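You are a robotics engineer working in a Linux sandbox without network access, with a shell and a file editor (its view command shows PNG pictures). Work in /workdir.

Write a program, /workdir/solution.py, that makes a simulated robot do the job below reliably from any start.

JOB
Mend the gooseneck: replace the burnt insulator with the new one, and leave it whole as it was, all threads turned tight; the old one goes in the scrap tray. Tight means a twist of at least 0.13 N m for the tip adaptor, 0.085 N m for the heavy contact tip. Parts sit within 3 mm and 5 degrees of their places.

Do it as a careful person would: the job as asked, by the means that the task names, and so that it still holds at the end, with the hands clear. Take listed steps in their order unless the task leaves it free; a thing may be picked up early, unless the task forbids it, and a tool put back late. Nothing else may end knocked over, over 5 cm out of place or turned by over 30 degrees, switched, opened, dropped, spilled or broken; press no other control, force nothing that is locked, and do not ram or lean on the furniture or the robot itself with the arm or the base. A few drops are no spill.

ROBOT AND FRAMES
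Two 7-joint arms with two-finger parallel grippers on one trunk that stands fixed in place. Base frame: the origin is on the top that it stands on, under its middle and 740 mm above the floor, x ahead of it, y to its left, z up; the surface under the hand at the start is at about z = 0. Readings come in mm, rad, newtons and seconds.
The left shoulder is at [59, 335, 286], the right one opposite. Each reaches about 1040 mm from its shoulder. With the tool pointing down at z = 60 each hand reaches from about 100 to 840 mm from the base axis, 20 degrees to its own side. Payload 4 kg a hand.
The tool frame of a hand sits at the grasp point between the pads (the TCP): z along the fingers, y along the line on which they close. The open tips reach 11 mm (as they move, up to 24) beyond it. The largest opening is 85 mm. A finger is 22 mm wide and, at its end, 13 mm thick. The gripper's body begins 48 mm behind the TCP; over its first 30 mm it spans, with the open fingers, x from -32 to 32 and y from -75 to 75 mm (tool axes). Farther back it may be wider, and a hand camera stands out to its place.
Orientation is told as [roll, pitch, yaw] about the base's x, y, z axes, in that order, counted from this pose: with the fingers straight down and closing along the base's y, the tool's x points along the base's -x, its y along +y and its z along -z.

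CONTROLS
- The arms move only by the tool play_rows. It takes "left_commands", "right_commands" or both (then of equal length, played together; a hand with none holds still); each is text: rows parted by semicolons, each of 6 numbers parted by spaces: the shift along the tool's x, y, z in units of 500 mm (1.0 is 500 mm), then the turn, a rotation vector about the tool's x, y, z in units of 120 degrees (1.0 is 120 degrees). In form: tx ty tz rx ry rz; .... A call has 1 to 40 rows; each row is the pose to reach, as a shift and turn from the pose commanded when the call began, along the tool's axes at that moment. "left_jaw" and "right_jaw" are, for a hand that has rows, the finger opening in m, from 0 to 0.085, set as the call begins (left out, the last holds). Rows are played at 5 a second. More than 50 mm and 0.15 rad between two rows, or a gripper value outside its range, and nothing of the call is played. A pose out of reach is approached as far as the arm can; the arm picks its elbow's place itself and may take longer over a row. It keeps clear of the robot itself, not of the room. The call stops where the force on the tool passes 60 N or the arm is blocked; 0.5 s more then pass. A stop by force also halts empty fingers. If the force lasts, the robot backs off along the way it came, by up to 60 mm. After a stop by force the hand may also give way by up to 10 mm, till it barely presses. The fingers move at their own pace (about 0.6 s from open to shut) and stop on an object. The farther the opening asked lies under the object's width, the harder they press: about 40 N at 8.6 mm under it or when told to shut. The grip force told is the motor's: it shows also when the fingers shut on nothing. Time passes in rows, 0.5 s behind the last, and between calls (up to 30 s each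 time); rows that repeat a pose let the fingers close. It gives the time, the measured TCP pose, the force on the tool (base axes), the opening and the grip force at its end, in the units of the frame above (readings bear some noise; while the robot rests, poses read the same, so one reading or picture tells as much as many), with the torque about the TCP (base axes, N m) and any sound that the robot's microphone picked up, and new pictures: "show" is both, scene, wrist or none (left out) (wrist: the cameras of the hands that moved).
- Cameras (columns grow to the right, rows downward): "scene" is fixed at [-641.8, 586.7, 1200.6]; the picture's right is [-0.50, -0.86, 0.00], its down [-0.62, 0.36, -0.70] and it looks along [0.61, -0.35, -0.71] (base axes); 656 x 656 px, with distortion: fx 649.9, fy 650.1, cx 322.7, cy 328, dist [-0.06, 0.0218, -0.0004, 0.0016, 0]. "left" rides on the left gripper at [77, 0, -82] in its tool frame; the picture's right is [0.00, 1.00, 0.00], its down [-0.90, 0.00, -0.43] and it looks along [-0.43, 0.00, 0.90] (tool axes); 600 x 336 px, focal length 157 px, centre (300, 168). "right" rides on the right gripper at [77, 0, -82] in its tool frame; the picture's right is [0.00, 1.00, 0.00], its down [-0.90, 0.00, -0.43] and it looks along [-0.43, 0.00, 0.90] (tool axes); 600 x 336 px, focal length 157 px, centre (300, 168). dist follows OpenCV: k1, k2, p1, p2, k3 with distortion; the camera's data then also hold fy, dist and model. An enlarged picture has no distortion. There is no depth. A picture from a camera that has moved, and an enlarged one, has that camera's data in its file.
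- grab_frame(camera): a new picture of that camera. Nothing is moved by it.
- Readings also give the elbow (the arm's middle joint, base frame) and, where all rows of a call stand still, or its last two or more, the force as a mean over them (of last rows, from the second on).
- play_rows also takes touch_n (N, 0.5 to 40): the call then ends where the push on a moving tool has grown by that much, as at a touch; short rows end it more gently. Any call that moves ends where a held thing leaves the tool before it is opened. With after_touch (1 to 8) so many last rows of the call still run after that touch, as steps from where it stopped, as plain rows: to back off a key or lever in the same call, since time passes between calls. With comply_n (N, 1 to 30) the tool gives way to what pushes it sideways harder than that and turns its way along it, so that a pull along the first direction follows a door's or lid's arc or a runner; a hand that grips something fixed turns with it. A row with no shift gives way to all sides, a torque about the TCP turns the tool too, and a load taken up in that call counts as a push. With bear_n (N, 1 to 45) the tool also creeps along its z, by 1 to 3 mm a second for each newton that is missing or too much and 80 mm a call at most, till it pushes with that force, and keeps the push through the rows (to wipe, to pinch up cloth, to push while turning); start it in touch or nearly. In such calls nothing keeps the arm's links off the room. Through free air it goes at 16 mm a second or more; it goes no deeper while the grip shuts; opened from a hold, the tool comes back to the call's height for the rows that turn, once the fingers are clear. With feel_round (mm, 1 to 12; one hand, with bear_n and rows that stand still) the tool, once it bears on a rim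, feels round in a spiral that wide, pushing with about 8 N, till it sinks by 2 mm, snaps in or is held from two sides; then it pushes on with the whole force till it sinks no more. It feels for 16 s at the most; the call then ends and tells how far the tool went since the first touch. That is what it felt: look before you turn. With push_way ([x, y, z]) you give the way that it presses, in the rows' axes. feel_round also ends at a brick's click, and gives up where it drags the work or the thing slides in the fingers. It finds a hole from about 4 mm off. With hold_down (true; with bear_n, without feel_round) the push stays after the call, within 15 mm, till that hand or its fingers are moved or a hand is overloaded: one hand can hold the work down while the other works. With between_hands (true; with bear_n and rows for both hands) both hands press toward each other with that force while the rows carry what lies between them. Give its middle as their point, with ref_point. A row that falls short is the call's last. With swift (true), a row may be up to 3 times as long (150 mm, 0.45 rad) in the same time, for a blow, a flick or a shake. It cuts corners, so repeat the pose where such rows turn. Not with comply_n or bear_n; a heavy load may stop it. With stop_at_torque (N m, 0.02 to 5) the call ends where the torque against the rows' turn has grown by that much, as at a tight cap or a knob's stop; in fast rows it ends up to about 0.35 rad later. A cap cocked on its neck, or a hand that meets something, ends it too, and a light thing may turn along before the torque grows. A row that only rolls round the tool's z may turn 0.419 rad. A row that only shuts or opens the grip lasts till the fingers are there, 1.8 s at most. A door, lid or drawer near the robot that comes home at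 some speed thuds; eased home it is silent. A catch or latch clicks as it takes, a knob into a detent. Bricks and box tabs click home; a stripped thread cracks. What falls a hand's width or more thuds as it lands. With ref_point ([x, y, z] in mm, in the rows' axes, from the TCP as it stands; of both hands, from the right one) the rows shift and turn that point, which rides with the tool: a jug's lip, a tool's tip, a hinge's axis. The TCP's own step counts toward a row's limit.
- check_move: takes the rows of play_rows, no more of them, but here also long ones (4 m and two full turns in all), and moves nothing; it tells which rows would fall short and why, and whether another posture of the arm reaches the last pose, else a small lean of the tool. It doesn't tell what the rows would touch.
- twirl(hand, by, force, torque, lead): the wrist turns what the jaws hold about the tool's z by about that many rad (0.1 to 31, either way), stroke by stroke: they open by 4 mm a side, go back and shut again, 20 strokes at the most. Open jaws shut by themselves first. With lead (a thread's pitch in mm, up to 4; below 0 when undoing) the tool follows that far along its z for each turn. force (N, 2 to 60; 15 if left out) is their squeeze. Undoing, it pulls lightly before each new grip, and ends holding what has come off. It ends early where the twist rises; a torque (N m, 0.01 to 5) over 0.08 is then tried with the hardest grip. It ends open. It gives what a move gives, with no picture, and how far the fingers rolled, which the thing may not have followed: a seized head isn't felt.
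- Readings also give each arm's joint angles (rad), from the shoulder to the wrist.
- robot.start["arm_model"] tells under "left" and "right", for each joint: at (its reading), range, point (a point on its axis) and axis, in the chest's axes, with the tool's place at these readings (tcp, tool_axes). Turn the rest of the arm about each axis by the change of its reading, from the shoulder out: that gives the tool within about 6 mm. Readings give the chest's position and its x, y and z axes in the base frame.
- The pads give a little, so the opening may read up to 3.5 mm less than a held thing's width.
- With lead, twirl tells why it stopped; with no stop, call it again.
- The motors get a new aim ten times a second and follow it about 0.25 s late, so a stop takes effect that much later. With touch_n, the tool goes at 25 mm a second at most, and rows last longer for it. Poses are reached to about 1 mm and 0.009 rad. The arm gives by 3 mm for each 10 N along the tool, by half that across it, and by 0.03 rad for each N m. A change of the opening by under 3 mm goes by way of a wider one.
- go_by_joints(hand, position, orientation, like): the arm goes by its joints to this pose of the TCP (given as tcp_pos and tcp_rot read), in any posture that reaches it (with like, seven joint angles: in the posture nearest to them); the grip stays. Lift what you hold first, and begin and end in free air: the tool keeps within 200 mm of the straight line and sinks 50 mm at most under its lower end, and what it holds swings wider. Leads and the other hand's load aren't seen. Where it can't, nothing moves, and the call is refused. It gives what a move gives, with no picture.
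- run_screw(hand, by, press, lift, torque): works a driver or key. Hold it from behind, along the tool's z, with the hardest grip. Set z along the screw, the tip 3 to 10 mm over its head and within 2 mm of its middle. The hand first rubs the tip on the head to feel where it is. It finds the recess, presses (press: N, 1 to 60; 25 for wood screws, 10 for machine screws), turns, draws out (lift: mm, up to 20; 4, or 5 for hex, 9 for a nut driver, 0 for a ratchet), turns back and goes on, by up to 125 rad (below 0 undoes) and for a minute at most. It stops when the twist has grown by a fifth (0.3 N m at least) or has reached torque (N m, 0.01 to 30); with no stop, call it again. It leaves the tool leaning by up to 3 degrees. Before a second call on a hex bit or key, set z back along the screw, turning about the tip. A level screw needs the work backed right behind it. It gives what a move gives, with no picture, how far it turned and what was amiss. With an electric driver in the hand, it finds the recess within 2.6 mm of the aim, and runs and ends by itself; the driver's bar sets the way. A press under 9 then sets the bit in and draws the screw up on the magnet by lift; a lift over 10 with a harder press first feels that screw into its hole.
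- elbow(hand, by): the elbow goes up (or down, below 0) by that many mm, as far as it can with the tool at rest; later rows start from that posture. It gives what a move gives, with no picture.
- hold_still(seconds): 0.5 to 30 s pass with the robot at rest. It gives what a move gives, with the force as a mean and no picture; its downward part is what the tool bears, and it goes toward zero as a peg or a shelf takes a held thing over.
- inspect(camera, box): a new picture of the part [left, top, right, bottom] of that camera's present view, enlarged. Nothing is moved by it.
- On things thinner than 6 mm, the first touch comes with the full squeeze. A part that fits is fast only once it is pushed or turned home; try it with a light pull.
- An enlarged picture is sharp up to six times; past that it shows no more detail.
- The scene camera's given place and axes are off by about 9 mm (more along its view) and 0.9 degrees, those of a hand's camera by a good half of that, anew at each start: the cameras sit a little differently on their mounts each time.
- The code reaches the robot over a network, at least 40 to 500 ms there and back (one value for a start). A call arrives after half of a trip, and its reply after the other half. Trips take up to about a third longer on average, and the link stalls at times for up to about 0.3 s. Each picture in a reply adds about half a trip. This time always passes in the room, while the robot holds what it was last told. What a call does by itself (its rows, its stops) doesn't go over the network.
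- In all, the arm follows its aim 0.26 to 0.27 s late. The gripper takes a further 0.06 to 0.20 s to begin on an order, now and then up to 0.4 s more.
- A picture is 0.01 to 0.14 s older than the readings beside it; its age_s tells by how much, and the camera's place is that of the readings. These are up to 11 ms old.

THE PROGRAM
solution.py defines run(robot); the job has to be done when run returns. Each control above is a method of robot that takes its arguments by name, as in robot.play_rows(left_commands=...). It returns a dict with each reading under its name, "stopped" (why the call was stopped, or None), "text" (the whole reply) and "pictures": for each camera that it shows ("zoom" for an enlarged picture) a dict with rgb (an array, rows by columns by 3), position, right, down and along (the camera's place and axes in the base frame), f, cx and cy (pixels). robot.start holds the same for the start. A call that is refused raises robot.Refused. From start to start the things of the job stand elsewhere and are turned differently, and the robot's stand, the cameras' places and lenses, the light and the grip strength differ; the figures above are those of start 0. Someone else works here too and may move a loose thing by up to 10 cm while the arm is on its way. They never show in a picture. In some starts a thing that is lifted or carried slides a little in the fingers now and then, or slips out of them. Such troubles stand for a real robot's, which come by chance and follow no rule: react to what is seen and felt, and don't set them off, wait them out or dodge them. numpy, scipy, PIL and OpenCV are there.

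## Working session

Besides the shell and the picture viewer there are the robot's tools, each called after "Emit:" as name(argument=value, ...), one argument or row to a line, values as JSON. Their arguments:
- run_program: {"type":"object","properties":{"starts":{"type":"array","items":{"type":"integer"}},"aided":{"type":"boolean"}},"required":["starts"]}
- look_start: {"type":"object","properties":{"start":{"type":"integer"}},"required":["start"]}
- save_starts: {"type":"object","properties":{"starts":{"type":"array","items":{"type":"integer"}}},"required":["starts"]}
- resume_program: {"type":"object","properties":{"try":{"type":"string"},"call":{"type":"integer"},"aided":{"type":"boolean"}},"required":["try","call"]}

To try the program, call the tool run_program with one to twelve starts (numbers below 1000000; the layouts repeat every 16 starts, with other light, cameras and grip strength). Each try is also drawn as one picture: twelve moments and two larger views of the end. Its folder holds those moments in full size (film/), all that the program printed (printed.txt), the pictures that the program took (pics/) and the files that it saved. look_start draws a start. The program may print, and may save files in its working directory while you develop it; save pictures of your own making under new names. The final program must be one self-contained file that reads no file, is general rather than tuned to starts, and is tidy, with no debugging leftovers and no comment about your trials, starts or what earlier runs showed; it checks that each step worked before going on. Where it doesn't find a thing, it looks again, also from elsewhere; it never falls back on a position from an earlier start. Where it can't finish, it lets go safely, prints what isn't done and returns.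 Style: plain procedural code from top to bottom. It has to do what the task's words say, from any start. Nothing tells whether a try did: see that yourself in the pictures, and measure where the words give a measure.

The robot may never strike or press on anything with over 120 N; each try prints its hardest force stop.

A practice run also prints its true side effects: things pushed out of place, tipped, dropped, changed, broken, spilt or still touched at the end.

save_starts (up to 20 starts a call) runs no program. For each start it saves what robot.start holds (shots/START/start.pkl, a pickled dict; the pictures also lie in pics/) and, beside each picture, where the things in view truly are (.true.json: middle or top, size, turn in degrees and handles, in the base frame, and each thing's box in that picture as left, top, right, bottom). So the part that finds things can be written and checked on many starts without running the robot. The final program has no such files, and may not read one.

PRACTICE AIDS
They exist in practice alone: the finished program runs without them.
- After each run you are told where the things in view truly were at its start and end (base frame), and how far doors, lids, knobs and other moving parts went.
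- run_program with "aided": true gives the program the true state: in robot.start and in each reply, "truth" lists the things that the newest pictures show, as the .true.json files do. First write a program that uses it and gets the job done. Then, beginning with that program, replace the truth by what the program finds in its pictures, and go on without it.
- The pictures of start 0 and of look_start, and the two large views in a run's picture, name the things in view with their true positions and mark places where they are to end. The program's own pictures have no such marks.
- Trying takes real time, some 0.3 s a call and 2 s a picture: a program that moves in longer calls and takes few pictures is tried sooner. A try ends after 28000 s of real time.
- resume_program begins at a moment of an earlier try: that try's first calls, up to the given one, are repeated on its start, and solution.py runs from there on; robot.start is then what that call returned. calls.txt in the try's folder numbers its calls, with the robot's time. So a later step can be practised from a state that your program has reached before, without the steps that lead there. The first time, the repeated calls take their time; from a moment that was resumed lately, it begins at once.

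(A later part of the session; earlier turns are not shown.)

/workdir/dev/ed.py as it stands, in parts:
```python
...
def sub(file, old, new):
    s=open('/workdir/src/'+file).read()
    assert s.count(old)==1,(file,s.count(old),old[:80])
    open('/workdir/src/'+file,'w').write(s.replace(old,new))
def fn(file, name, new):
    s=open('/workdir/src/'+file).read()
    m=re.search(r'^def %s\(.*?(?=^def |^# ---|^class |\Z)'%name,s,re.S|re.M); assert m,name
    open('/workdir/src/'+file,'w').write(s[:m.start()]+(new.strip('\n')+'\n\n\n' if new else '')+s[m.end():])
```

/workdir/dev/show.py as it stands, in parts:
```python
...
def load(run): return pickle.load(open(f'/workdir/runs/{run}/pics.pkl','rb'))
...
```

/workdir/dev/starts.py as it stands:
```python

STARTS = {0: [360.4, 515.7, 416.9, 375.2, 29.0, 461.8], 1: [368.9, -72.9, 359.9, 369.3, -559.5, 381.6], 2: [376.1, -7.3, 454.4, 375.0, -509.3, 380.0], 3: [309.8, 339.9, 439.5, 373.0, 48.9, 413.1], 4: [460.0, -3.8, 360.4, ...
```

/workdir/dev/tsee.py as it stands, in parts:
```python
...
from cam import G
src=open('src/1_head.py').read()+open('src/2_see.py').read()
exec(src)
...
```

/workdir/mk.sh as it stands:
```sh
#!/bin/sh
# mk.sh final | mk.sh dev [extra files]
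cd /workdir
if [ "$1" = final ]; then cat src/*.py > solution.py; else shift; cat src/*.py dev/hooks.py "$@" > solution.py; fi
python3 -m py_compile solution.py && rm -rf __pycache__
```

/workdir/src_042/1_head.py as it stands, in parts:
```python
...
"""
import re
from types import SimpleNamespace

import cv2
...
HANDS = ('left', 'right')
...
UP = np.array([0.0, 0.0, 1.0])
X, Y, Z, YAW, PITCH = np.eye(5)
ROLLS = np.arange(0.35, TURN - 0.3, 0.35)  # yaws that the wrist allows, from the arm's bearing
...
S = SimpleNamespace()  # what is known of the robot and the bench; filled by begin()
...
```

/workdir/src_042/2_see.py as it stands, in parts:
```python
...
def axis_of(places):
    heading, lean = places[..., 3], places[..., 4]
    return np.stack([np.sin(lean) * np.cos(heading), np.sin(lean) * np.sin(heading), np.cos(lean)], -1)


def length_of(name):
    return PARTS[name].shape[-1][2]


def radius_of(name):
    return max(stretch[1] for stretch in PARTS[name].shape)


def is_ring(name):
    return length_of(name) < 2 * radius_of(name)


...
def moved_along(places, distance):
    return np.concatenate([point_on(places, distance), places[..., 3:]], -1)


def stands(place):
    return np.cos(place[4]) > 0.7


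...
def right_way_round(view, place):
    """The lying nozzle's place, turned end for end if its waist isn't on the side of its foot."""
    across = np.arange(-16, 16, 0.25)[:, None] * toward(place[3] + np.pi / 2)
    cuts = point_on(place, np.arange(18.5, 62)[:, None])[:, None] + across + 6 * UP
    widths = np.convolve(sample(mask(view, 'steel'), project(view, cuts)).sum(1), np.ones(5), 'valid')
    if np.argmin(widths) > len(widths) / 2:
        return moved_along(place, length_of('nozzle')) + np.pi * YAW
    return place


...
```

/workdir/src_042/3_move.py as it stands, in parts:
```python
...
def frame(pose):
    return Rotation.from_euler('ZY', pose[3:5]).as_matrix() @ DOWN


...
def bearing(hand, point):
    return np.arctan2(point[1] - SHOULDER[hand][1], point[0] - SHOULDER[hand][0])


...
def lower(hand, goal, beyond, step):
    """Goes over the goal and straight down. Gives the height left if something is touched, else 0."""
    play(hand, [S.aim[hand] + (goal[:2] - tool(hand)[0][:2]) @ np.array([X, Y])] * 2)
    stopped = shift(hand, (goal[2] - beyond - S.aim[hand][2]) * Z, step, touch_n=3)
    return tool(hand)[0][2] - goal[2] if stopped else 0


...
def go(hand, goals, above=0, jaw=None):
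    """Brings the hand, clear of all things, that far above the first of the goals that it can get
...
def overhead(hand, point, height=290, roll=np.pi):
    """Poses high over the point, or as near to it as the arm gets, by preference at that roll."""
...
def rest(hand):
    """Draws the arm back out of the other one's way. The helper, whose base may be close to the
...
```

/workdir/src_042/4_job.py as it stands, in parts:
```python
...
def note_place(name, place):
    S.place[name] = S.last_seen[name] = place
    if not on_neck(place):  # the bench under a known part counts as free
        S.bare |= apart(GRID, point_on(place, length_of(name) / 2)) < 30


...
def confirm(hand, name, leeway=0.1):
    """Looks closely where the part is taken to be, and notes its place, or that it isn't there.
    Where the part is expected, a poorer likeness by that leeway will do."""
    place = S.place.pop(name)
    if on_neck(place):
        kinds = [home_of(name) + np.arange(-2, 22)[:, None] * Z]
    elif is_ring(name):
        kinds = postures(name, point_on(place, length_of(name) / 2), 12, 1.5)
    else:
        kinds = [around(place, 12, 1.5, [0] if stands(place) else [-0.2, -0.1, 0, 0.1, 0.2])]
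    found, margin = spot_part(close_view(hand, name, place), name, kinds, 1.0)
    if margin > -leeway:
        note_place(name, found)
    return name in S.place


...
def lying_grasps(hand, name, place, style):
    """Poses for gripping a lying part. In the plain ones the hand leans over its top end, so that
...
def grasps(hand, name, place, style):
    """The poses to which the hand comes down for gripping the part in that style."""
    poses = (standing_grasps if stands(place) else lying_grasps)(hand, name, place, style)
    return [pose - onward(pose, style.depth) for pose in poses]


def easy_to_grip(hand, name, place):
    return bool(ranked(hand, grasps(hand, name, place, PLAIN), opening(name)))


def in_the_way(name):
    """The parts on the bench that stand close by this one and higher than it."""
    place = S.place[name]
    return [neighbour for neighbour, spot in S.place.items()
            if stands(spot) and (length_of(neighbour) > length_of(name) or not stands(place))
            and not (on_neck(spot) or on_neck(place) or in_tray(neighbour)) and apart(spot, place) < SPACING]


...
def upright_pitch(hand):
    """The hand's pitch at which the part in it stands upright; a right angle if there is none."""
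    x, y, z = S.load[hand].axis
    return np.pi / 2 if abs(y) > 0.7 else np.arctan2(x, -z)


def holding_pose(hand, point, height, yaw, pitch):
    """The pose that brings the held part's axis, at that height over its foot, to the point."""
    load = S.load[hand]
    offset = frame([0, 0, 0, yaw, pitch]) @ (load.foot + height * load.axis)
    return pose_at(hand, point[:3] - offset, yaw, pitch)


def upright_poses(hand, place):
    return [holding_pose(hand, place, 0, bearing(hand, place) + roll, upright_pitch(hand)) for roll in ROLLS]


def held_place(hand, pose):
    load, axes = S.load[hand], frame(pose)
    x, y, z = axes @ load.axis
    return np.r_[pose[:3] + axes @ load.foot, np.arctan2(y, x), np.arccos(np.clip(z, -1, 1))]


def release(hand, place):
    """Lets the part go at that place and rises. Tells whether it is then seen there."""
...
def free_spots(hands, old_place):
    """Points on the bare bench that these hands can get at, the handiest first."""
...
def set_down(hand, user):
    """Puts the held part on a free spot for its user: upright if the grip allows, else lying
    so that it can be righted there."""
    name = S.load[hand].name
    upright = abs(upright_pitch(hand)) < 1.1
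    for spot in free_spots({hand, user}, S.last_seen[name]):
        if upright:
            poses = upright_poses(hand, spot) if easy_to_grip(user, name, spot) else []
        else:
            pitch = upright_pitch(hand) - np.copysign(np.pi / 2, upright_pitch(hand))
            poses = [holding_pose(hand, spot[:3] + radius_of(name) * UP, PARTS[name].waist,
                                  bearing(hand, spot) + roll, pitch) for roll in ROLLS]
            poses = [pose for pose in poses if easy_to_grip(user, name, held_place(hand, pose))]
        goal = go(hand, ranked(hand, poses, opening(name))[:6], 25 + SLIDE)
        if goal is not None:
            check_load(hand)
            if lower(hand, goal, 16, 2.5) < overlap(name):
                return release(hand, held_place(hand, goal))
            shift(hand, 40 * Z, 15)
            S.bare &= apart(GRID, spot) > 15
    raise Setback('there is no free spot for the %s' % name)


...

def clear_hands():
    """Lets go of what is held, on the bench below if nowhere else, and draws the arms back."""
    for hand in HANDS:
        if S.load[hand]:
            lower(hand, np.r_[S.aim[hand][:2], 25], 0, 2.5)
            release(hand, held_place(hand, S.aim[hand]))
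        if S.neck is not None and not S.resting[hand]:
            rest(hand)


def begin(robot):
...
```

```bash
cd /workdir; dev/lg 042_start4 200 | awk '/INJECT/{p=1} p' | head -80
```

```text
 350.8 #193    INJECT drop new insulator neck
 356.4 #197    SETBACK the new insulator slipped out of the fingers
 356.4 #197  > back_off
 359.0 #199  > put_on new insulator
 359.0 #199   > grab new insulator left
 359.0 #199    > search new insulator
 371.2 #203     = go left [17] -> [ 166.9 -286.1  290.     1.4    0. ]
 371.2 #205     = refine _ new insulator _ [2] 2.5 -> 0.38 mid [  70.4 -277.1    8. ] [0. 0.] T([70.0, -279.0, 8.0] tilt 180 yaw 80.0 @205)
 371.2 #205     = refine _ new insulator _ [3] 2.5 -> 0.36 mid [  70.4  -277.35   10.5 ] [0.74 1.57] T([70.0, -279.0, 8.0] tilt 180 yaw 80.0 @205)
 371.2 #205     = refine _ new insulator _ [1] 2.5 -> 0.00 mid [ 202.41 -284.35  124.5 ] [0. 0.] T([70.0, -279.0, 8.0] tilt 180 yaw 80.0 @205)
 371.2 #206     = refine _ new insulator _ [2] 2.5 -> 0.00 mid [ 232.4 -420.6    8. ] [0. 0.] T([70.0, -279.0, 8.0] tilt 180 yaw 80.0 @206)
 371.2 #206     = refine _ new insulator _ [3] 2.5 -> 0.00 mid [ 232.4 -420.6   10.5] [-0.51  1.57] T([70.0, -279.0, 8.0] tilt 180 yaw 80.0 @206)
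 371.2 #206     = refine _ new insulator _ [1] 2.5 -> 0.00 mid [ 202.41 -284.35  124.5 ] [0. 0.] T([70.0, -279.0, 8.0] tilt 180 yaw 80.0 @206)
 371.2 #207     = refine _ new insulator _ [2] 2.5 -> 0.00 mid [ 132.4  -247.39    8.  ] [0. 0.] T([70.0, -279.0, 8.0] tilt 180 yaw 80.0 @207)
 371.2 #207     = refine _ new insulator _ [3] 2.5 -> 0.00 mid [ 132.4  -247.39   10.5 ] [-0.51  1.57] T([70.0, -279.0, 8.0] tilt 180 yaw 80.0 @207)
 371.2 #207     = refine _ new insulator _ [1] 2.5 -> 0.00 mid [ 202.41 -284.35  124.5 ] [0. 0.] T([70.0, -279.0, 8.0] tilt 180 yaw 80.0 @207)
 371.2 #208     = refine _ new insulator _ [2] 2.5 -> 0.00 mid [ -67.6  -185.39    8.  ] [0. 0.] T([70.0, -279.0, 8.0] tilt 180 yaw 80.0 @208)
 371.2 #208     = refine _ new insulator _ [3] 2.5 -> 0.00 mid [ -67.6  -183.39   10.5 ] [-0.51  1.57] T([70.0, -279.0, 8.0] tilt 180 yaw 80.0 @208)
 371.2 #208     = refine _ new insulator _ [1] 2.5 -> 0.00 mid [ 202.41 -284.35  124.5 ] [0. 0.] T([70.0, -279.0, 8.0] tilt 180 yaw 80.0 @208)
 371.2 #209     = refine _ new insulator _ [2] 2.5 -> 0.39 mid [  70.9 -277.6    8. ] [0. 0.] T([70.0, -279.0, 8.0] tilt 180 yaw 80.0 @209)
 371.2 #209     = refine _ new insulator _ [3] 2.5 -> 0.36 mid [  70.15 -277.6    10.5 ] [2.26 1.57] T([70.0, -279.0, 8.0] tilt 180 yaw 80.0 @209)
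 371.2 #209     = refine _ new insulator _ [1] 2.5 -> 0.00 mid [ 202.41 -284.35  124.5 ] [0. 0.] T([70.0, -279.0, 8.0] tilt 180 yaw 80.0 @209)
 371.2 #210     = refine _ new insulator _ [2] 2.5 -> 0.00 mid [  14.4  -405.81    8.  ] [0. 0.] T([70.0, -279.0, 8.0] tilt 180 yaw 80.0 @210)
 371.2 #210     = refine _ new insulator _ [3] 2.5 -> 0.00 mid [  16.4  -405.81   10.5 ] [-0.51  1.57] T([70.0, -279.0, 8.0] tilt 180 yaw 80.0 @210)
 371.2 #210     = refine _ new insulator _ [1] 2.5 -> 0.00 mid [ 202.41 -284.35  124.5 ] [0. 0.] T([70.0, -279.0, 8.0] tilt 180 yaw 80.0 @210)
 371.2 #211     = refine _ new insulator _ [2] 2.5 -> 0.00 mid [ 132.4  -525.81    8.  ] [0. 0.] T([70.0, -279.0, 8.0] tilt 180 yaw 80.0 @211)
 371.2 #211     = refine _ new insulator _ [3] 2.5 -> 0.00 mid [ 132.4  -525.81   10.5 ] [-0.51  1.57] T([70.0, -279.0, 8.0] tilt 180 yaw 80.0 @211)
 371.2 #211     = refine _ new insulator _ [1] 2.5 -> 0.00 mid [ 202.41 -284.35  124.5 ] [0. 0.] T([70.0, -279.0, 8.0] tilt 180 yaw 80.0 @211)
 390.9 #214     = go left [17] -> [ 166.9  -286.1   290.      0.35    0.  ]
 390.9 #216     = refine _ new insulator _ [2] 2.5 -> 0.00 mid [  32.4 -264.6    8. ] [0. 0.] T([70.0, -279.0, 8.0] tilt 180 yaw 80.0 @216)
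 390.9 #216     = refine _ new insulator _ [3] 2.5 -> 0.00 mid [  32.4 -264.6   10.5] [-0.51  1.57] T([70.0, -279.0, 8.0] tilt 180 yaw 80.0 @216)
 390.9 #216     = refine _ new insulator _ [1] 2.5 -> 0.00 mid [ 202.41 -284.35  124.5 ] [0. 0.] T([70.0, -279.0, 8.0] tilt 180 yaw 80.0 @216)
 390.9 #217     = refine _ new insulator _ [2] 2.5 -> 0.00 mid [ 232.4 -420.6    8. ] [0. 0.] T([70.0, -279.0, 8.0] tilt 180 yaw 80.0 @217)
 390.9 #217     = refine _ new insulator _ [3] 2.5 -> 0.00 mid [ 232.4 -420.6   10.5] [-0.51  1.57] T([70.0, -279.0, 8.0] tilt 180 yaw 80.0 @217)
 390.9 #217     = refine _ new insulator _ [1] 2.5 -> 0.00 mid [ 202.41 -284.35  124.5 ] [0. 0.] T([70.0, -279.0, 8.0] tilt 180 yaw 80.0 @217)
 390.9 #218     = refine _ new insulator _ [2] 2.5 -> 0.00 mid [ 132.4  -247.39    8.  ] [0. 0.] T([70.0, -279.0, 8.0] tilt 180 yaw 80.0 @218)
 390.9 #218     = refine _ new insulator _ [3] 2.5 -> 0.00 mid [ 132.4  -247.39   10.5 ] [-0.51  1.57] T([70.0, -279.0, 8.0] tilt 180 yaw 80.0 @218)
 390.9 #218     = refine _ new insulator _ [1] 2.5 -> 0.00 mid [ 202.41 -284.35  124.5 ] [0. 0.] T([70.0, -279.0, 8.0] tilt 180 yaw 80.0 @218)
 390.9 #219     = refine _ new insulator _ [2] 2.5 -> 0.00 mid [ -67.6  -235.39    8.  ] [0. 0.] T([70.0, -279.0, 8.0] tilt 180 yaw 80.0 @219)
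 390.9 #219     = refine _ new insulator _ [3] 2.5 -> 0.00 mid [ -67.6  -235.39   10.5 ] [-0.51  1.57] T([70.0, -279.0, 8.0] tilt 180 yaw 80.0 @219)
 390.9 #219     = refine _ new insulator _ [1] 2.5 -> 0.00 mid [ 202.41 -284.35  124.5 ] [0. 0.] T([70.0, -279.0, 8.0] tilt 180 yaw 80.0 @219)
 390.9 #220     = refine _ new insulator _ [2] 2.5 -> 0.00 mid [-167.6 -214.6    8. ] [0. 0.] T([70.0, -279.0, 8.0] tilt 180 yaw 80.0 @220)
 390.9 #220     = refine _ new insulator _ [3] 2.5 -> 0.00 mid [-167.6 -212.6   10.5] [-0.51  1.57] T([70.0, -279.0, 8.0] tilt 180 yaw 80.0 @220)
 390.9 #220     = refine _ new insulator _ [1] 2.5 -> 0.00 mid [ 202.41 -284.35  124.5 ] [0. 0.] T([70.0, -279.0, 8.0] tilt 180 yaw 80.0 @220)
 390.9 #221     = refine _ new insulator _ [2] 2.5 -> 0.00 mid [  84.4  -475.81    8.  ] [0. 0.] T([70.0, -279.0, 8.0] tilt 180 yaw 80.0 @221)
 390.9 #221     = refine _ new insulator _ [3] 2.5 -> 0.00 mid [  84.4  -473.81   10.5 ] [-0.51  1.57] T([70.0, -279.0, 8.0] tilt 180 yaw 80.0 @221)
 390.9 #221     = refine _ new insulator _ [1] 2.5 -> 0.00 mid [ 202.41 -284.35  124.5 ] [0. 0.] T([70.0, -279.0, 8.0] tilt 180 yaw 80.0 @221)
 390.9 #222     = refine _ new insulator _ [2] 2.5 -> 0.00 mid [ 132.4  -525.81    8.  ] [0. 0.] T([70.0, -279.0, 8.0] tilt 180 yaw 80.0 @222)
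 390.9 #222     = refine _ new insulator _ [3] 2.5 -> 0.00 mid [ 132.4  -525.81   10.5 ] [-0.51  1.57] T([70.0, -279.0, 8.0] tilt 180 yaw 80.0 @222)
 390.9 #222     = refine _ new insulator _ [1] 2.5 -> 0.00 mid [ 202.41 -284.35  124.5 ] [0. 0.] T([70.0, -279.0, 8.0] tilt 180 yaw 80.0 @222)
 411.2 #224     = go left [17] -> [ 166.9  -286.1   290.      3.15    0.  ]
 411.2 #226     = refine _ new insulator _ [2] 2.5 -> 0.65 mid [  69.4  -276.85    8.  ] [0. 0.] T([70.0, -279.0, 8.0] tilt 180 yaw 80.0 @226)
 411.2 #226     = refine _ new insulator _ [3] 2.5 -> 0.72 mid [  69.9 -275.1   10.5] [1.46 1.57] T([70.0, -279.0, 8.0] tilt 180 yaw 80.0 @226)
 411.2 #226     = refine _ new insulator _ [1] 2.5 -> 0.00 mid [ 202.41 -284.35  124.5 ] [0. 0.] T([70.0, -279.0, 8.0] tilt 180 yaw 80.0 @226)
 411.2 #227     = refine _ new insulator _ [2] 2.5 -> 0.00 mid [ 232.4 -420.6    8. ] [0. 0.] T([70.0, -279.0, 8.0] tilt 180 yaw 80.0 @227)
 411.2 #227     = refine _ new insulator _ [3] 2.5 -> 0.00 mid [ 232.4 -420.6   10.5] [-0.51  1.57] T([70.0, -279.0, 8.0] tilt 180 yaw 80.0 @227)
 411.2 #227     = refine _ new insulator _ [1] 2.5 -> 0.00 mid [ 202.41 -284.35  124.5 ] [0. 0.] T([70.0, -279.0, 8.0] tilt 180 yaw 80.0 @227)
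 411.2 #228     = refine _ new insulator _ [2] 2.5 -> 0.00 mid [ 132.4  -247.39    8.  ] [0. 0.] T([70.0, -279.0, 8.0] tilt 180 yaw 80.0 @228)
 411.2 #228     = refine _ new insulator _ [3] 2.5 -> 0.00 mid [ 132.4  -247.39   10.5 ] [-0.51  1.57] T([70.0, -279.0, 8.0] tilt 180 yaw 80.0 @228)
 411.2 #228     = refine _ new insulator _ [1] 2.5 -> 0.00 mid [ 202.41 -284.35  124.5 ] [0. 0.] T([70.0, -279.0, 8.0] tilt 180 yaw 80.0 @228)
 411.2 #229     = refine _ new insulator _ [2] 2.5 -> 0.00 mid [ -67.6  -247.39    8.  ] [0. 0.] T([70.0, -279.0, 8.0] tilt 180 yaw 80.0 @229)
 411.2 #229     = refine _ new insulator _ [3] 2.5 -> 0.00 mid [ -67.6  -247.39   10.5 ] [-0.51  1.57] T([70.0, -279.0, 8.0] tilt 180 yaw 80.0 @229)
 411.2 #229     = refine _ new insulator _ [1] 2.5 -> 0.00 mid [ 202.41 -284.35  124.5 ] [0. 0.] T([70.0, -279.0, 8.0] tilt 180 yaw 80.0 @229)
 411.2 #230     = refine _ new insulator _ [2] 2.5 -> 0.66 mid [  69.4 -276.6    8. ] [0. 0.] T([70.0, -279.0, 8.0] tilt 180 yaw 80.0 @230)
 411.2 #230     = refine _ new insulator _ [3] 2.5 -> 0.71 mid [  71.65 -275.35   10.5 ] [1.45 1.57] T([70.0, -279.0, 8.0] tilt 180 yaw 80.0 @230)
 411.2 #230     = refine _ new insulator _ [1] 2.5 -> 0.00 mid [ 202.41 -284.35  124.5 ] [0. 0.] T([70.0, -279.0, 8.0] tilt 180 yaw 80.0 @230)
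 411.2 #231     = refine _ new insulator _ [2] 2.5 -> 0.00 mid [  14.4  -405.81    8.  ] [0. 0.] T([70.0, -279.0, 8.0] tilt 180 yaw 80.0 @231)
 411.2 #231     = refine _ new insulator _ [3] 2.5 -> 0.00 mid [  16.4  -405.81   10.5 ] [-0.51  1.57] T([70.0, -279.0, 8.0] tilt 180 yaw 80.0 @231)
 411.2 #231     = refine _ new insulator _ [1] 2.5 -> 0.00 mid [ 202.41 -284.35  124.5 ] [0. 0.] T([70.0, -279.0, 8.0] tilt 180 yaw 80.0 @231)
 411.2 #232     = refine _ new insulator _ [2] 2.5 -> 0.00 mid [ 132.4  -525.81    8.  ] [0. 0.] T([70.0, -279.0, 8.0] tilt 180 yaw 80.0 @232)
 411.2 #232     = refine _ new insulator _ [3] 2.5 -> 0.00 mid [ 132.4  -525.81   10.5 ] [-0.51  1.57] T([70.0, -279.0, 8.0] tilt 180 yaw 80.0 @232)
 411.2 #232     = refine _ new insulator _ [1] 2.5 -> 0.00 mid [ 202.41 -284.35  124.5 ] [0. 0.] T([70.0, -279.0, 8.0] tilt 180 yaw 80.0 @232)
 411.2 #233     = refine _ new insulator _ [2] 1.0 -> 0.69 mid [  69.15 -276.85    8.  ] [0. 0.] T([70.0, -279.0, 8.0] tilt 180 yaw 80.0 @233)
 411.2 #233     = refine _ new insulator _ [3] 1.0 -> 0.67 mid [  69.15 -275.1    10.5 ] [1.35 1.57] T([70.0, -279.0, 8.0] tilt 180 yaw 80.0 @233)
 411.2 #233    = go left [0] 55 36.0 -> None
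 411.2 #233    = go left [0] 55 36.0 -> None
 411.2 #233    = go right [0] 55 36.0 -> None
 411.2 #233    = go right [0] 55 36.0 -> None
 411.2 #233    = go left [0] 55 36.0 -> None
 411.2 #233    = go right [0] 55 36.0 -> None
```

```bash
cd /workdir; dev/lg 042_start5 200 | awk '/INJECT/{p=1} p' | grep -v "refine" | head -150
```

```text
 484.9 #309    INJECT drop guard neck
 489.8 #313    SETBACK the guard slipped out of the fingers
 489.8 #313  > back_off
 491.9 #315  > put_on guard
 491.9 #315   > grab guard left
 491.9 #315    > search guard
 496.4 #318     = go left [17] -> [ 158.8  -288.5   290.      1.39    0.  ]
 496.4 #327    = go left [0] 55 35.6 -> None
 496.4 #327    = go left [0] 55 35.6 -> None
 496.4 #327    = go right [0] 55 35.6 -> None
 496.4 #327    = go right [0] 55 35.6 -> None
 496.4 #327    = go left [0] 55 35.6 -> None
 496.4 #327    = go right [0] 55 35.6 -> None
 511.2 #329    = go left [2] 55 35.6 -> [ 170.38 -244.41   38.4     1.59    0.45]
 517.3 #334    = lower left [ 170.95 -244.16   38.4     1.6     0.45] 0 4 -> 2.1
 520.4 #336   > set_down left left
 526.9 #338    = go left [2] 45 -> [ 296.29 -206.39   30.53   -0.12    0.45]
 532.7 #340    = lower left [ 296.29 -206.39   30.53   -0.12    0.45] 16 2.5 -> 0.3
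 532.7 #340    > release left [ 278.05 -204.14   10.3    -0.12    1.57]
 535.6 #343   > grab guard left
 535.6 #343    = go left [0] 55 35.6 -> None
 540.2 #346    = go left [14] 55 35.6 -> [ 278.01 -205.75   26.     -0.1     0.  ]
 546.1 #351    = lower left [ 278.02 -205.72   26.     -0.11    0.  ] 0 4 -> 0.0
 549.2 #353   > set_down left left
 551.8 #355    = go left [5] 45 -> [ 327.97 -160.7    25.77    0.33    0.  ]
 557.6 #357    = lower left [ 327.97 -160.7    25.77    0.33    0.  ] 16 2.5 -> -0.6
 557.6 #357    > release left [ 336.62 -157.71   10.3    -2.81    1.57]
 560.3 #360   > grab guard left
 560.3 #360    = go left [0] 55 35.6 -> None
 562.4 #362    = go left [10] 55 35.6 -> [ 329.86 -156.92   26.      0.34    0.  ]
 568.2 #367    = lower left [ 330.11 -156.67   26.      0.34    0.  ] 0 4 -> 0.0
 571.3 #369   > set_down left left
 573.9 #371    = go left [2] 45 -> [ 287.1  -205.26   25.64   -0.12    0.  ]
 579.7 #373    = lower left [ 287.1  -205.26   25.64   -0.12    0.  ] 16 2.5 -> -0.5
 579.7 #373    > release left [ 278.05 -204.14   10.3    -0.12    1.57]
 582.4 #376   > grab guard left
 582.4 #376    = go left [0] 55 35.6 -> None
 584.6 #378    = go left [21] 55 35.6 -> [ 282.27 -203.93   26.     -0.13    0.  ]
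 590.5 #383    = lower left [ 282.02 -203.93   26.     -0.13    0.  ] 0 4 -> 0.0
 593.6 #385   > set_down left left
 596.2 #387    = go left [5] 45 -> [ 328.59 -160.49   26.16    0.33    0.  ]
 602.0 #389    = lower left [ 328.59 -160.49   26.16    0.33    0.  ] 16 2.5 -> -0.4
 602.0 #389    > release left [ 336.62 -157.71   10.3    -2.81    1.57]
 604.9 #392   SETBACK the guard could not be gripped upright
 604.9 #392  > back_off
 608.0 #394  > put_on guard
 608.0 #394   > grab guard left
 608.0 #394    = go left [0] 55 35.6 -> None
 610.3 #396    = go left [11] 55 35.6 -> [ 332.62 -160.21   26.      0.32    0.  ]
 616.1 #401    = lower left [ 332.61 -160.17   26.      0.34    0.  ] 0 4 -> 0.0
 619.2 #403   > set_down left left
 621.7 #405    = go left [2] 45 -> [ 287.96 -205.37   26.53   -0.12    0.  ]
 627.7 #407    = lower left [ 287.96 -205.37   26.53   -0.12    0.  ] 16 2.5 -> -0.2
 627.7 #407    > release left [ 278.05 -204.14   10.3    -0.12    1.57]
 630.8 #410   > grab guard left
 630.8 #410    = go left [0] 55 35.6 -> None
 632.9 #412    = go left [20] 55 35.6 -> [ 282.03 -202.4    26.     -0.14    0.  ]
 638.8 #417    = lower left [ 281.77 -202.22   26.     -0.11    0.  ] 0 4 -> 0.0
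 641.9 #419   > set_down left left
 644.5 #421    = go left [5] 45 -> [ 329.31 -160.24   25.78    0.33    0.  ]
 650.3 #423    = lower left [ 329.31 -160.24   25.78    0.33    0.  ] 16 2.5 -> -0.8
 650.3 #423    > release left [ 336.62 -157.71   10.3    -2.81    1.57]
 653.0 #426   > grab guard left
 653.0 #426    = go left [0] 55 35.6 -> None
 655.1 #428    = go left [10] 55 35.6 -> [ 330.11 -158.92   26.      0.34    0.  ]
 661.0 #433    = lower left [ 330.34 -158.88   26.      0.35    0.  ] 0 4 -> 0.0
 664.1 #435   > set_down left left
 666.7 #437    = go left [2] 45 -> [ 287.5  -205.31   25.84   -0.12    0.  ]
 672.5 #439    = lower left [ 287.5  -205.31   25.84   -0.12    0.  ] 16 2.5 -> -0.2
 672.5 #439    > release left [ 278.05 -204.14   10.3    -0.12    1.57]
 675.4 #442   > grab guard left
 675.4 #442    = go left [0] 55 35.6 -> None
 677.5 #444    = go left [21] 55 35.6 -> [ 282.77 -204.18   26.     -0.13    0.  ]
 683.4 #449    = lower left [ 282.52 -204.18   26.     -0.13    0.  ] 0 4 -> 0.0
 686.5 #451   > set_down left left
 689.1 #453    = go left [5] 45 -> [ 327.93 -160.72   24.4     0.33    0.  ]
 694.9 #455    = lower left [ 327.93 -160.72   24.4     0.33    0.  ] 16 2.5 -> -0.3
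 694.9 #455    > release left [ 336.62 -157.71   10.3    -2.81    1.57]
 697.6 #458   SETBACK the guard could not be gripped upright
 697.6 #458  > back_off
 700.7 #460  > put_on guard
 700.7 #460   > grab guard left
 700.7 #460    = go left [0] 55 35.6 -> None
 703.0 #462    = go left [10] 55 35.6 -> [ 332.62 -159.45   26.      0.32    0.  ]
 708.8 #467    = lower left [ 332.86 -159.17   26.      0.34    0.  ] 0 4 -> 0.0
 711.9 #469   > set_down left left
 714.5 #471    = go left [2] 45 -> [ 286.85 -205.23   26.62   -0.12    0.  ]
 720.4 #473    = lower left [ 286.85 -205.23   26.62   -0.12    0.  ] 16 2.5 -> -0.3
 720.4 #473    > release left [ 278.05 -204.14   10.3    -0.12    1.57]
 723.1 #476   > grab guard left
 723.1 #476    = go left [0] 55 35.6 -> None
 725.3 #478    = go left [19] 55 35.6 -> [ 283.02 -202.22   26.     -0.11    0.  ]
 731.1 #483    = lower left [ 283.02 -202.47   26.     -0.11    0.  ] 0 4 -> 0.0
 734.2 #485   > set_down left left
 736.8 #487    = go left [5] 45 -> [ 327.76 -160.77   25.98    0.33    0.  ]
 742.7 #489    = lower left [ 327.76 -160.77   25.98    0.33    0.  ] 16 2.5 -> -0.2
 742.7 #489    > release left [ 336.62 -157.71   10.3    -2.81    1.57]
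 745.4 #492   > grab guard left
 745.4 #492    = go left [0] 55 35.6 -> None
 747.5 #494    = go left [10] 55 35.6 -> [ 331.61 -152.92   26.      0.34    0.  ]
 753.3 #499    = lower left [ 331.62 -152.7    26.      0.32    0.  ] 0 4 -> 0.0
 756.4 #501   > set_down left left
 759.0 #503    = go left [2] 45 -> [ 287.11 -205.26   25.8    -0.12    0.  ]
 765.0 #505    = lower left [ 287.11 -205.26   25.8    -0.12    0.  ] 16 2.5 -> -2.0
 765.0 #505    > release left [ 278.05 -204.14   10.3    -0.12    1.57]
 767.7 #508   > grab guard left
 769.7 #510    = go left [14] 55 35.6 -> [ 270.   -200.25   26.5    -0.14    0.  ]
 775.6 #515    = lower left [ 269.75 -200.     26.5    -0.14    0.  ] 0 4 -> 0.0
 783.7 #519   = go left [8] 50 -> [ 202.61 -285.67  197.7     1.46    0.  ]
 789.8 #521   = lower left [ 202.61 -285.67  197.7     1.46    0.  ] 3 2.5 -> 0.0
 789.8 #521   > release left [ 202.77 -284.27  171.      0.      0.  ]
 792.5 #524  > put_on nozzle
 792.5 #524   > grab nozzle left
 795.9 #526    = go left [17] 72 43 -> [ 204.5  -129.     48.      1.53    0.  ]
 802.5 #531    = lower left [ 204.25 -129.25   48.      1.53    0.  ] 0 4 -> 0.0
 808.8 #535   = go left [8] 120 -> [ 202.83 -283.76  172.2     1.46   -0.  ]
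 821.2 #538   = lower left [ 202.83 -283.76  172.2     1.46   -0.  ] 3 2.5 -> 1.0
 824.7 #539   > release left [ 202.77 -284.27  125.      0.      0.  ]
 828.3 #542  > clear_hands
 828.3 #542   > rest left
```

```bash
cd /workdir; dev/lc 042_start4 "#233 .*go right" 140 200 | grep -v refine | awk 'NR<=110'
```

```text
 411.2 #233 = go right [0] 55 36.0 -> None
 411.2 #233 = go right [0] 55 36.0 -> None
 411.2 #233 = go left [0] 55 36.0 -> None
 411.2 #233 = go right [0] 55 36.0 -> None
 411.2 #234 . check left hand (row 12: the arm would meet the other arm; short by 9.0 mm and 0.0 rad; another posture of the arm reaches the last pose)
 411.2 #235 . check left hand (row 2: joint 6 at its end ; short by 10.0 mm and 0.0 rad; another posture of the arm reaches the last pose)
 411.2 #236 . check left hand (row 20: the arm would meet the other arm; short by 39.0 mm and 0.0 rad; another posture of the arm reaches the last pose)
 411.2 #237 . check left hand (row 2: joint 6 at its end ; short by 10.0 mm and 0.0 rad; another posture of the arm reaches the last pos
 411.2 #238 . check left hand (row 15: the arm would meet the other arm; short by 30.0 mm and 0.0 rad; another posture of the arm reaches the last pose)
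 411.2 #239 . check left hand (row 2: joint 6 at its end ; short by 10.0 mm and 0.0 rad; another posture of the arm reaches the last pose)
 411.2 #240 . check left hand (row 23: the arm would meet the other arm; short by 35.0 mm and 0.0 rad; another posture of the arm reaches the last pose)
 411.2 #241 . check left hand (row 2: joint 6 at its end ; short by 10.0 mm and 0.0 rad; another posture of the arm reaches the last pose)
 431.8 #242 . l [ 167.4 -286.4 291.4] [-0. 0. -3.13] F [0.0, 0.2, 0.0] Mz 0.02 w 85.3 e-28 J1.3,0.9,-0.2,0.6,0.2,1.7,-1.5 
 435.6 #244 . l [252.1 -43.4 359.5] [-0. -0. 2.04] F [0.2, -0.4, 0.1] Mz 0.02 w 85.3 e-48 J0.7,0.3,-0.5,1.4,0.1,1.5,-0.1 
 435.6 #245 . check left hand (row 20: the arm would meet the other arm; short by 9.0 mm and 0.0 rad; another posture of the arm reaches the last pose)
 435.6 #246 . check left hand (row 21: the arm would meet the other arm; short by 9.0 mm and 0.0 rad; another posture of the arm reaches the last pose)
 435.6 #247 . check left hand (row 26: the arm would meet the other arm; short by 12.0 mm and 0.0 rad; another posture of the arm reaches the last pose)
 435.6 #248 . check left hand (row 28: the arm would meet the other arm; short by 37.0 mm and 0.0 rad; another posture of the arm reaches the last pose)
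 435.6 #249 . check left hand (row 22: the arm would meet the other arm; short by 36.0 mm and 0.0 rad; another posture of the arm reaches the last pose)
 435.6 #250 . check left hand (row 23: the arm would meet the other arm; short by 34.0 mm and 0.0 rad; another posture of the arm reaches the last pose)
 435.6 #251 . check left hand (row 31: the arm would meet the other arm; short by 33.0 mm and 0.0 rad; another posture of the arm reaches the last pose)
 435.6 #252 . check left hand (row 32: the arm would meet the other arm; short by 31.0 mm and 0.0 rad; another posture of the arm reaches the last pose)
 435.6 #252 = go left [2] 55 36.0 -> None
 435.6 #252 = go right [0] 55 36.0 -> None
 444.7 #254 . l [ 78.1 -222.9 120.8] [0. 0.75 1.42] F [-0.1, 0.0, 0.1] Mz -0.02 w 36.3 e-27 J1.3,0.6,-0.1,2.2,0.4,-0.4,-0.1 {'left_jaw': 0.036} 
 444.7 #254 = go left [4] 55 36.0 -> [ 76.85 -226.45 64.14 1.42 0.75]
 447.1 #257 . l [ 78.1 -223.8 119.4] [0. 0.75 1.42] F [-0.4, 0.3, 0.1] Mz 0.0 w 36.3 e-27 J1.3,0.6,-0.1,2.2,0.4,-0.4,-0.1 
 448.4 #258 . l [ 78.2 -228.1 119.4] [0. 0.75 1.42] F [-0.1, -0.4, 0.1] Mz 0.01 w 36.3 e-31 J1.3,0.6,-0.1,2.2,0.4,-0.4,-0.1 
 452.1 #259 . l [ 77.8 -230.1 64.4] [-0. 0.75 1.42] F [0.3, 0.2, 0.8] Mz 0.0 w 36.3 e-19 J1.4,0.7,-0.1,2.2,0.3,-0.5,-0.1 {'touch_n': 3} 
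 452.1 #259 = lower left [ 77.99 -227.93 64.14 1.42 0.75] 0 4 -> 0.0
 455.7 #260 . l [ 73.6 -262.2 27.9] [0. 0.75 1.42] F [-0.2, -0.1, -0.7] Mz 0.03 w 36.3 e-17 J1.4,0.9,-0.1,2.1,0.3,-0.5,-0.0 {'touch_n': 3} 
 457.1 #261 . l [ 73.8 -262.2 28.3] [0. 0.75 1.42] F [0.2, -0.2, 0.5] Mz -0.01 w 20.9 e-19 J1.4,0.9,-0.1,2.1,0.3,-0.5,-0.0 {'left_jaw': 0.0} 
 461.7 #262 . l [ 78.5 -230.9 100.3] [0. 0.75 1.42] F [0.9, -0.2, 0.2] Mz -0.01 w 20.9 e-24 J1.4,0.6,-0.1,2.2,0.4,-0.4,-0.1 
 461.7 #262 > set_down left left
 461.7 #262 = go left [0] 45 -> None
 461.7 #262 = go left [0] 45 -> None
 461.7 #262 = go left [0] 45 -> None
 461.7 #262 = go left [0] 45 -> None
 461.7 #262 = go left [0] 45 -> None
 461.7 #262 = go left [0] 45 -> None
 461.7 #263 . check left hand (row 12: the arm would meet the robot's body; short by 4.0 mm and 0.157 rad; anot
 461.7 #264 . check left hand (row 14: the arm would meet the robot's body; short by 3.0 mm and 0.122 rad; anot
 461.7 #265 . check left hand (row 14: the arm would meet the other arm; short by 24.0 mm and 0.105 rad; another posture of the arm reaches the last pose)
 461.7 #266 . check left hand (row 14: the arm would meet the other arm; short by 13.0 mm and 0.087 rad; another posture of the arm reaches the last pose)
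 465.3 #267 . l [ 79.6 -226.4 99.4] [0. 0.75 1.42] F [-0.3, 0.3, 0.5] Mz 0.0 w 20.9 e-21 J1.4,0.6,-0.1,2.2,0.4,-0.4,-0.1 
 469.3 #269 . l [196. -64.2 360.8] [-0.01 -0. 1.9 ] F [-0.4, 0.4, 0.4] Mz 0.0 w 20.9 e-45 J0.9,0.3,-0.5,1.4,0.1,1.5,-0.1 
 469.3 #270 . check left hand (row 18: the arm would meet the other arm; short by 16.0 mm and 0.105 rad; another posture of the arm reaches the last pose)
 469.3 #271 . check left hand (row 16: the arm would meet the other arm; short by 7.0 mm and 0.052 rad; another posture of the arm reaches the last pose)
 469.3 #272 . check left hand (row 21: the arm would meet the other arm; short by 20.0 mm and 0.052 rad; another posture of the arm reaches the last pose)
 469.3 #273 . check left hand (row 21: the arm would meet the other arm; short by 21.0 mm and 0.052 rad; another posture of the arm reaches the last pose)
 469.3 #273 = go left [1] 45 -> None
 469.3 #273 = go left [0] 45 -> None
 469.3 #273 = go left [0] 45 -> None
 469.3 #274 . check left hand (row 15: the arm would meet the robot's body; short by 9.0 mm and 0.017 rad; another posture of t
 469.3 #274 = go left [6] 45 -> None
 469.3 #274 = go left [0] 45 -> None
 469.3 #274 = go left [0] 45 -> None
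 469.3 #274 = go left [0] 45 -> None
 469.3 #274 = go left [0] 45 -> None
 469.3 #274 = go left [0] 45 -> None
 469.3 #274 = go left [0] 45 -> None
 469.3 #274 = go left [0] 45 -> None
 469.3 #274 = go left [0] 45 -> None
 469.3 #274 = go left [6] 45 -> None
 469.3 #274 = go left [0] 45 -> None
 469.3 #274 = go left [0] 45 -> None
 469.3 #274 = go left [0] 45 -> None
 469.3 #275 . check left hand (row 11: the arm would meet the robot's body; short by 20.0 mm and 0.035 rad; ano
 469.3 #276 . check left hand (row 12: the arm would meet the robot's body; short by 29.0 mm and 0.07 rad; another 
 469.3 #277 . check left hand (row 15: the arm would meet the robot's body; short by 11.0 mm and 0.017 rad; another posture of 
 469.3 #278 . check left hand (row 15: the arm would meet the robot's body; short by 12.0 mm and 0.017 rad; another posture
 469.3 #278 = go left [6] 45 -> None
 469.3 #278 = go left [0] 45 -> None
 469.3 #278 = go left [0] 45 -> None
 469.3 #278 SETBACK there is no free spot for the new insulator
 469.3 #278 > back_off
 477.9 #279 . l [196.1 -64.4 360.7] [-0. -0. 1.9] F [-0.1, 0.2, 0.9] Mz 0.0 w 20.9 e-45 J0.9,0.3,-0.5,1.4,0.1,1.5,-0.1 
 477.9 #279 > set_down left left
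 477.9 #279 = go left [0] 45 -> None
 477.9 #279 = go left [0] 45 -> None
 477.9 #279 = go left [0] 45 -> None
 477.9 #279 = go left [0] 45 -> None
 477.9 #279 = go left [0] 45 -> None
 477.9 #279 = go left [0] 45 -> None
 477.9 #280 . check left hand (row 18: the arm would meet the other arm; short by 16.0 mm and 0.105 rad; another posture of the arm reaches the last pose)
 477.9 #281 . check left hand (row 16: the arm would meet the other arm; short by 7.0 mm and 0.052 rad; another posture of the arm reaches the last pose)
 477.9 #282 . check left hand (row 21: the arm would meet the other arm; short by 20.0 mm and 0.052 rad; another posture of the arm reaches the last pose)
 477.9 #283 . check left hand (row 21: the arm would meet the other arm; short by 21.0 mm and 0.052 rad; another posture of the arm reaches the last pose)
 477.9 #283 = go left [1] 45 -> None
 477.9 #283 = go left [0] 45 -> None
 477.9 #283 = go left [0] 45 -> None
 477.9 #284 . check left hand (row 15: the arm would meet the robot's body; short by 9.0 mm and 0.017 rad; another posture of t
 477.9 #284 = go left [6] 45 -> None
 477.9 #284 = go left [0] 45 -> None
 477.9 #284 = go left [0] 45 -> None
 477.9 #284 = go left [0] 45 -> None
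 477.9 #284 = go left [0] 45 -> None
 477.9 #284 = go left [0] 45 -> None
 477.9 #284 = go left [0] 45 -> None
 477.9 #284 = go left [0] 45 -> None
 477.9 #284 = go left [0] 45 -> None
 477.9 #284 = go left [6] 45 -> None
 477.9 #284 = go left [0] 45 -> None
 477.9 #284 = go left [0] 45 -> None
 477.9 #284 = go left [0] 45 -> None
 477.9 #285 . check left hand (row 11: the arm would meet the robot's body; short by 20.0 mm and 0.035 rad; ano
 477.9 #286 . check left hand (row 12: the arm would meet the robot's body; short by 29.0 mm and 0.07 rad; another 
 477.9 #287 . check left hand (row 15: the arm would meet the robot's body; short by 11.0 mm and 0.017 rad; another posture of 
 477.9 #288 . check left hand (row 15: the arm would meet the robot's body; short by 12.0 mm and 0.017 rad; another posture
 477.9 #288 = go left [6] 45 -> None
```

View /workdir/runs/042_start4/film.png

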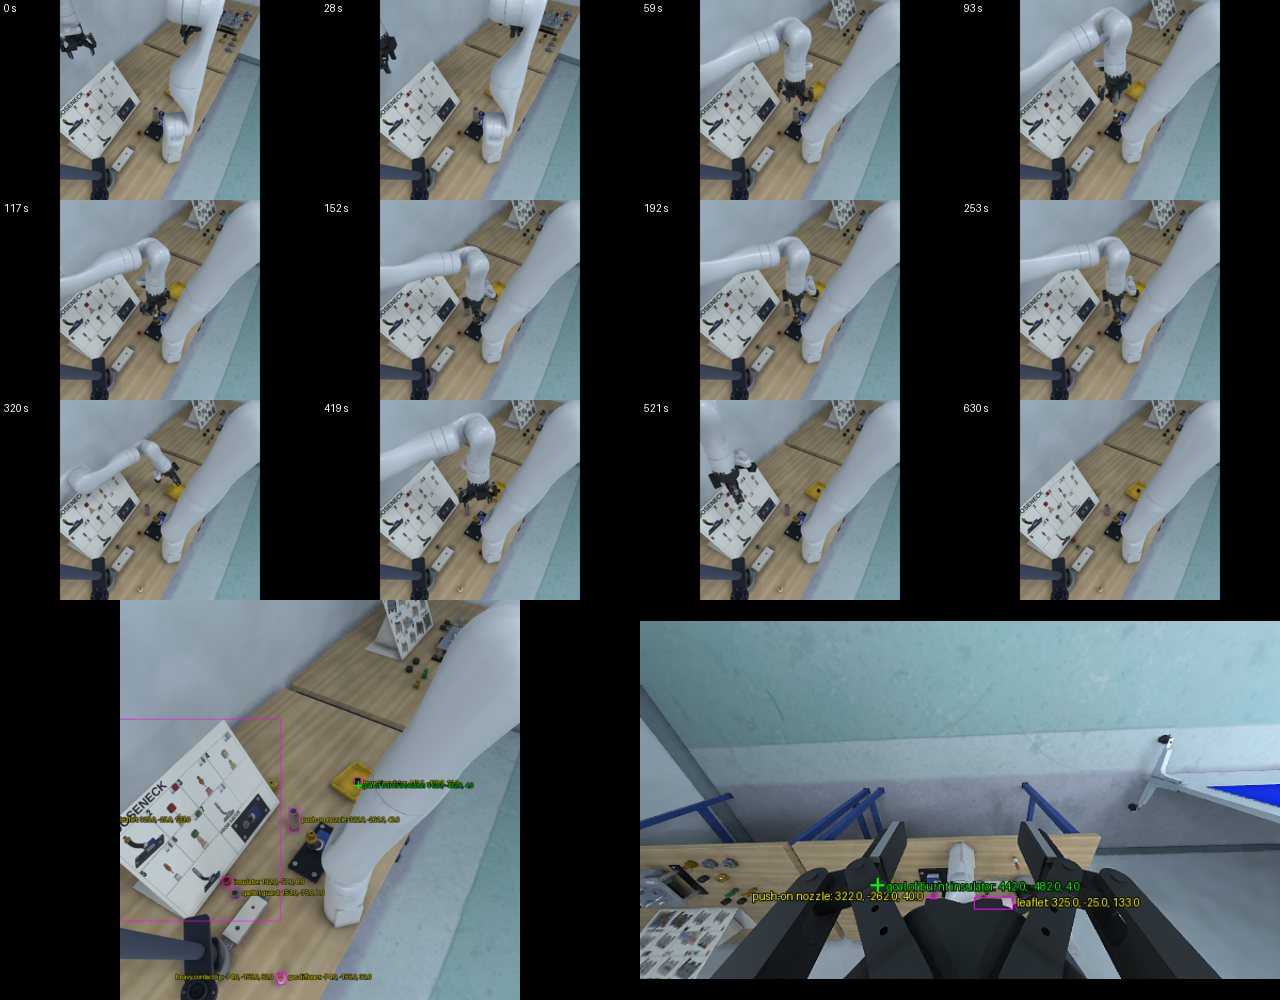

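```bash
cd /workdir; cat > /tmp/e.py <<'E'
exec(open('dev/ed.py').read())
S2, J = 'src/2_see.py', 'src/4_job.py'
sub(S2, '''def stands(place):''', '''def end_for_end(name, place):
    """The lying part's place with foot and top swapped."""
    return moved_along(place, length_of(name)) + np.pi * YAW


def stands(place):''')
sub(S2, '''    if np.argmin(widths) > len(widths) / 2:
        return moved_along(place, length_of('nozzle')) + np.pi * YAW
    return place
''', '''    return end_for_end('nozzle', place) if np.argmin(widths) > len(widths) / 2 else place
''')
sub(J, '''    if margin > -leeway:
        note_place(name, found)
''', '''    if margin > -leeway:
        note_place(name, found if axis_of(found) @ axis_of(place) > -0.7 else end_for_end(name, found))
''')
sub(J, '''    poses = (standing_grasps if stands(place) else lying_grasps)(hand, name, place, style)
    return''', '''    poses = (standing_grasps if stands(place) else lying_grasps)(hand, name, place, style)
    if is_ring(name) and not stands(place):  # either end may become its top
        poses += lying_grasps(hand, name, end_for_end(name, place), style)
    return''')
sub(J, '''    place = S.place[name]
    by_ends =''', '''    place = S.place[name]
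    if is_ring(name) and axis_of(place) @ frame(goal)[:, 2] > 0:
        place = end_for_end(name, place)
    by_ends =''')
fn(J, 'upright_poses', '''def upright_poses(hand, place, tilt=0.0):
    """Poses that stand the held part on the place, tilted by up to that much to ease the hand's lean."""
    tilt = np.clip(upright_pitch(hand), -tilt, tilt)
    foot = place[:3] + radius_of(S.load[hand].name) * abs(np.sin(tilt)) * UP
    pitch = upright_pitch(hand) - tilt
    return [holding_pose(hand, foot, 0, bearing(hand, place) + roll, pitch) for roll in ROLLS]
''')
sub(J, '''    for spot in free_spots({hand, user}, S.last_seen[name]):
        if upright:
            poses = upright_poses(hand, spot) if easy_to_grip(user, name, spot) else []
''', '''    tilts = (0, 0.45) if upright and is_ring(name) else (0,)  # a tilted ring settles on its foot
    for tilt, spot in product(tilts, free_spots({hand, user}, S.last_seen[name])):
        if upright:
            poses = upright_poses(hand, spot, tilt) if easy_to_grip(user, name, spot) else []
''')
sub('src/1_head.py', 'import re\n', 'import re\nfrom itertools import product\n')
fn(J, 'clear_hands', '''def clear_hands():
    """Lets go of what is still held, low over the bare bench, and draws the arms back."""
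    for hand in HANDS:
        if S.load[hand]:
            go(hand, [pose for spot in free_spots({hand}, S.neck)[:5] for pose in overhead(hand, spot)[:6]])
            lower(hand, np.r_[S.aim[hand][:2], 25], 0, 2.5)
            release(hand, held_place(hand, S.aim[hand]))
        if S.neck is not None and not S.resting[hand]:
            rest(hand)
''')
E
python3 /tmp/e.py; awk 'length>110' src/*.py; diff -r src_042 src | head -120
```

```text
Traceback (most recent call last):
  File "/tmp/e.py", line 3, in <module>
    sub(S2, '''def stands(place):''', '''def end_for_end(name, place):
    ~~~^^^^^^^^^^^^^^^^^^^^^^^^^^^^^^^^^^^^^^^^^^^^^^^^^^^^^^^^^^^^^^^
  File "<string>", line 3, in sub
FileNotFoundError: [Errno 2] No such file or directory: '/workdir/src/src/2_see.py'
```

```bash
cd /workdir; cat dev/ed.py; sed -i "s#'src/#'#g" /tmp/e.py; python3 /tmp/e.py; awk 'length>110' src/*.py; diff -r src_042 src | head -120
```

```text
import re
def sub(file, old, new):
    s=open('/workdir/src/'+file).read()
    assert s.count(old)==1,(file,s.count(old),old[:80])
    open('/workdir/src/'+file,'w').write(s.replace(old,new))
def fn(file, name, new):
    s=open('/workdir/src/'+file).read()
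    m=re.search(r'^def %s\(.*?(?=^def |^# ---|^class |\Z)'%name,s,re.S|re.M); assert m,name
    open('/workdir/src/'+file,'w').write(s[:m.start()]+(new.strip('\n')+'\n\n\n' if new else '')+s[m.end():])
diff -r src_042/1_head.py src/1_head.py
11a12
> from itertools import product
diff -r src_042/2_see.py src/2_see.py
193a194,198
> def end_for_end(name, place):
>     """The lying part's place with foot and top swapped."""
>     return moved_along(place, length_of(name)) + np.pi * YAW
> 
> 
275,277c280
<     if np.argmin(widths) > len(widths) / 2:
<         return moved_along(place, length_of('nozzle')) + np.pi * YAW
<     return place
---
>     return end_for_end('nozzle', place) if np.argmin(widths) > len(widths) / 2 else place
diff -r src_042/4_job.py src/4_job.py
58c58
<         note_place(name, found)
---
>         note_place(name, found if axis_of(found) @ axis_of(place) > -0.7 else end_for_end(name, found))
259a260,261
>     if is_ring(name) and not stands(place):  # either end may become its top
>         poses += lying_grasps(hand, name, end_for_end(name, place), style)
339a342,343
>     if is_ring(name) and axis_of(place) @ frame(goal)[:, 2] > 0:
>         place = end_for_end(name, place)
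377,378c381,386
< def upright_poses(hand, place):
<     return [holding_pose(hand, place, 0, bearing(hand, place) + roll, upright_pitch(hand)) for roll in ROLLS]
---
> def upright_poses(hand, place, tilt=0.0):
>     """Poses that stand the held part on the place, tilted by up to that much to ease the hand's lean."""
>     tilt = np.clip(upright_pitch(hand), -tilt, tilt)
>     foot = place[:3] + radius_of(S.load[hand].name) * abs(np.sin(tilt)) * UP
>     pitch = upright_pitch(hand) - tilt
>     return [holding_pose(hand, foot, 0, bearing(hand, place) + roll, pitch) for roll in ROLLS]
427c435,436
<     for spot in free_spots({hand, user}, S.last_seen[name]):
---
>     tilts = (0, 0.45) if upright and is_ring(name) else (0,)  # a tilted ring settles on its foot
>     for tilt, spot in product(tilts, free_spots({hand, user}, S.last_seen[name])):
429c438
<             poses = upright_poses(hand, spot) if easy_to_grip(user, name, spot) else []
---
>             poses = upright_poses(hand, spot, tilt) if easy_to_grip(user, name, spot) else []
683c692
<     """Lets go of what is held, on the bench below if nowhere else, and draws the arms back."""
---
>     """Lets go of what is still held, low over the bare bench, and draws the arms back."""
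685a695
>             go(hand, [pose for spot in free_spots({hand}, S.neck)[:5] for pose in overhead(hand, spot)[:6]])
```

```bash
cd /workdir; cat > /tmp/f.py <<'E'
FAULTS = {0: [('new insulator','low'), ('guard','low')], 1: [('guard','low'), ('burnt insulator','low')], 2: [('new insulator','low'), ('nozzle','low')], 3: [('guard','low'), ('new insulator','low')], 4: [('new insulator','neck')], 10: [('new insulator','low'), ('head','low')], 5: [('guard','neck')], 15: [('guard','bench'), ('new insulator','low')]}
E
./mk.sh dev dev/starts.py /tmp/f.py dev/drop.py
```

```text
(no output)
```

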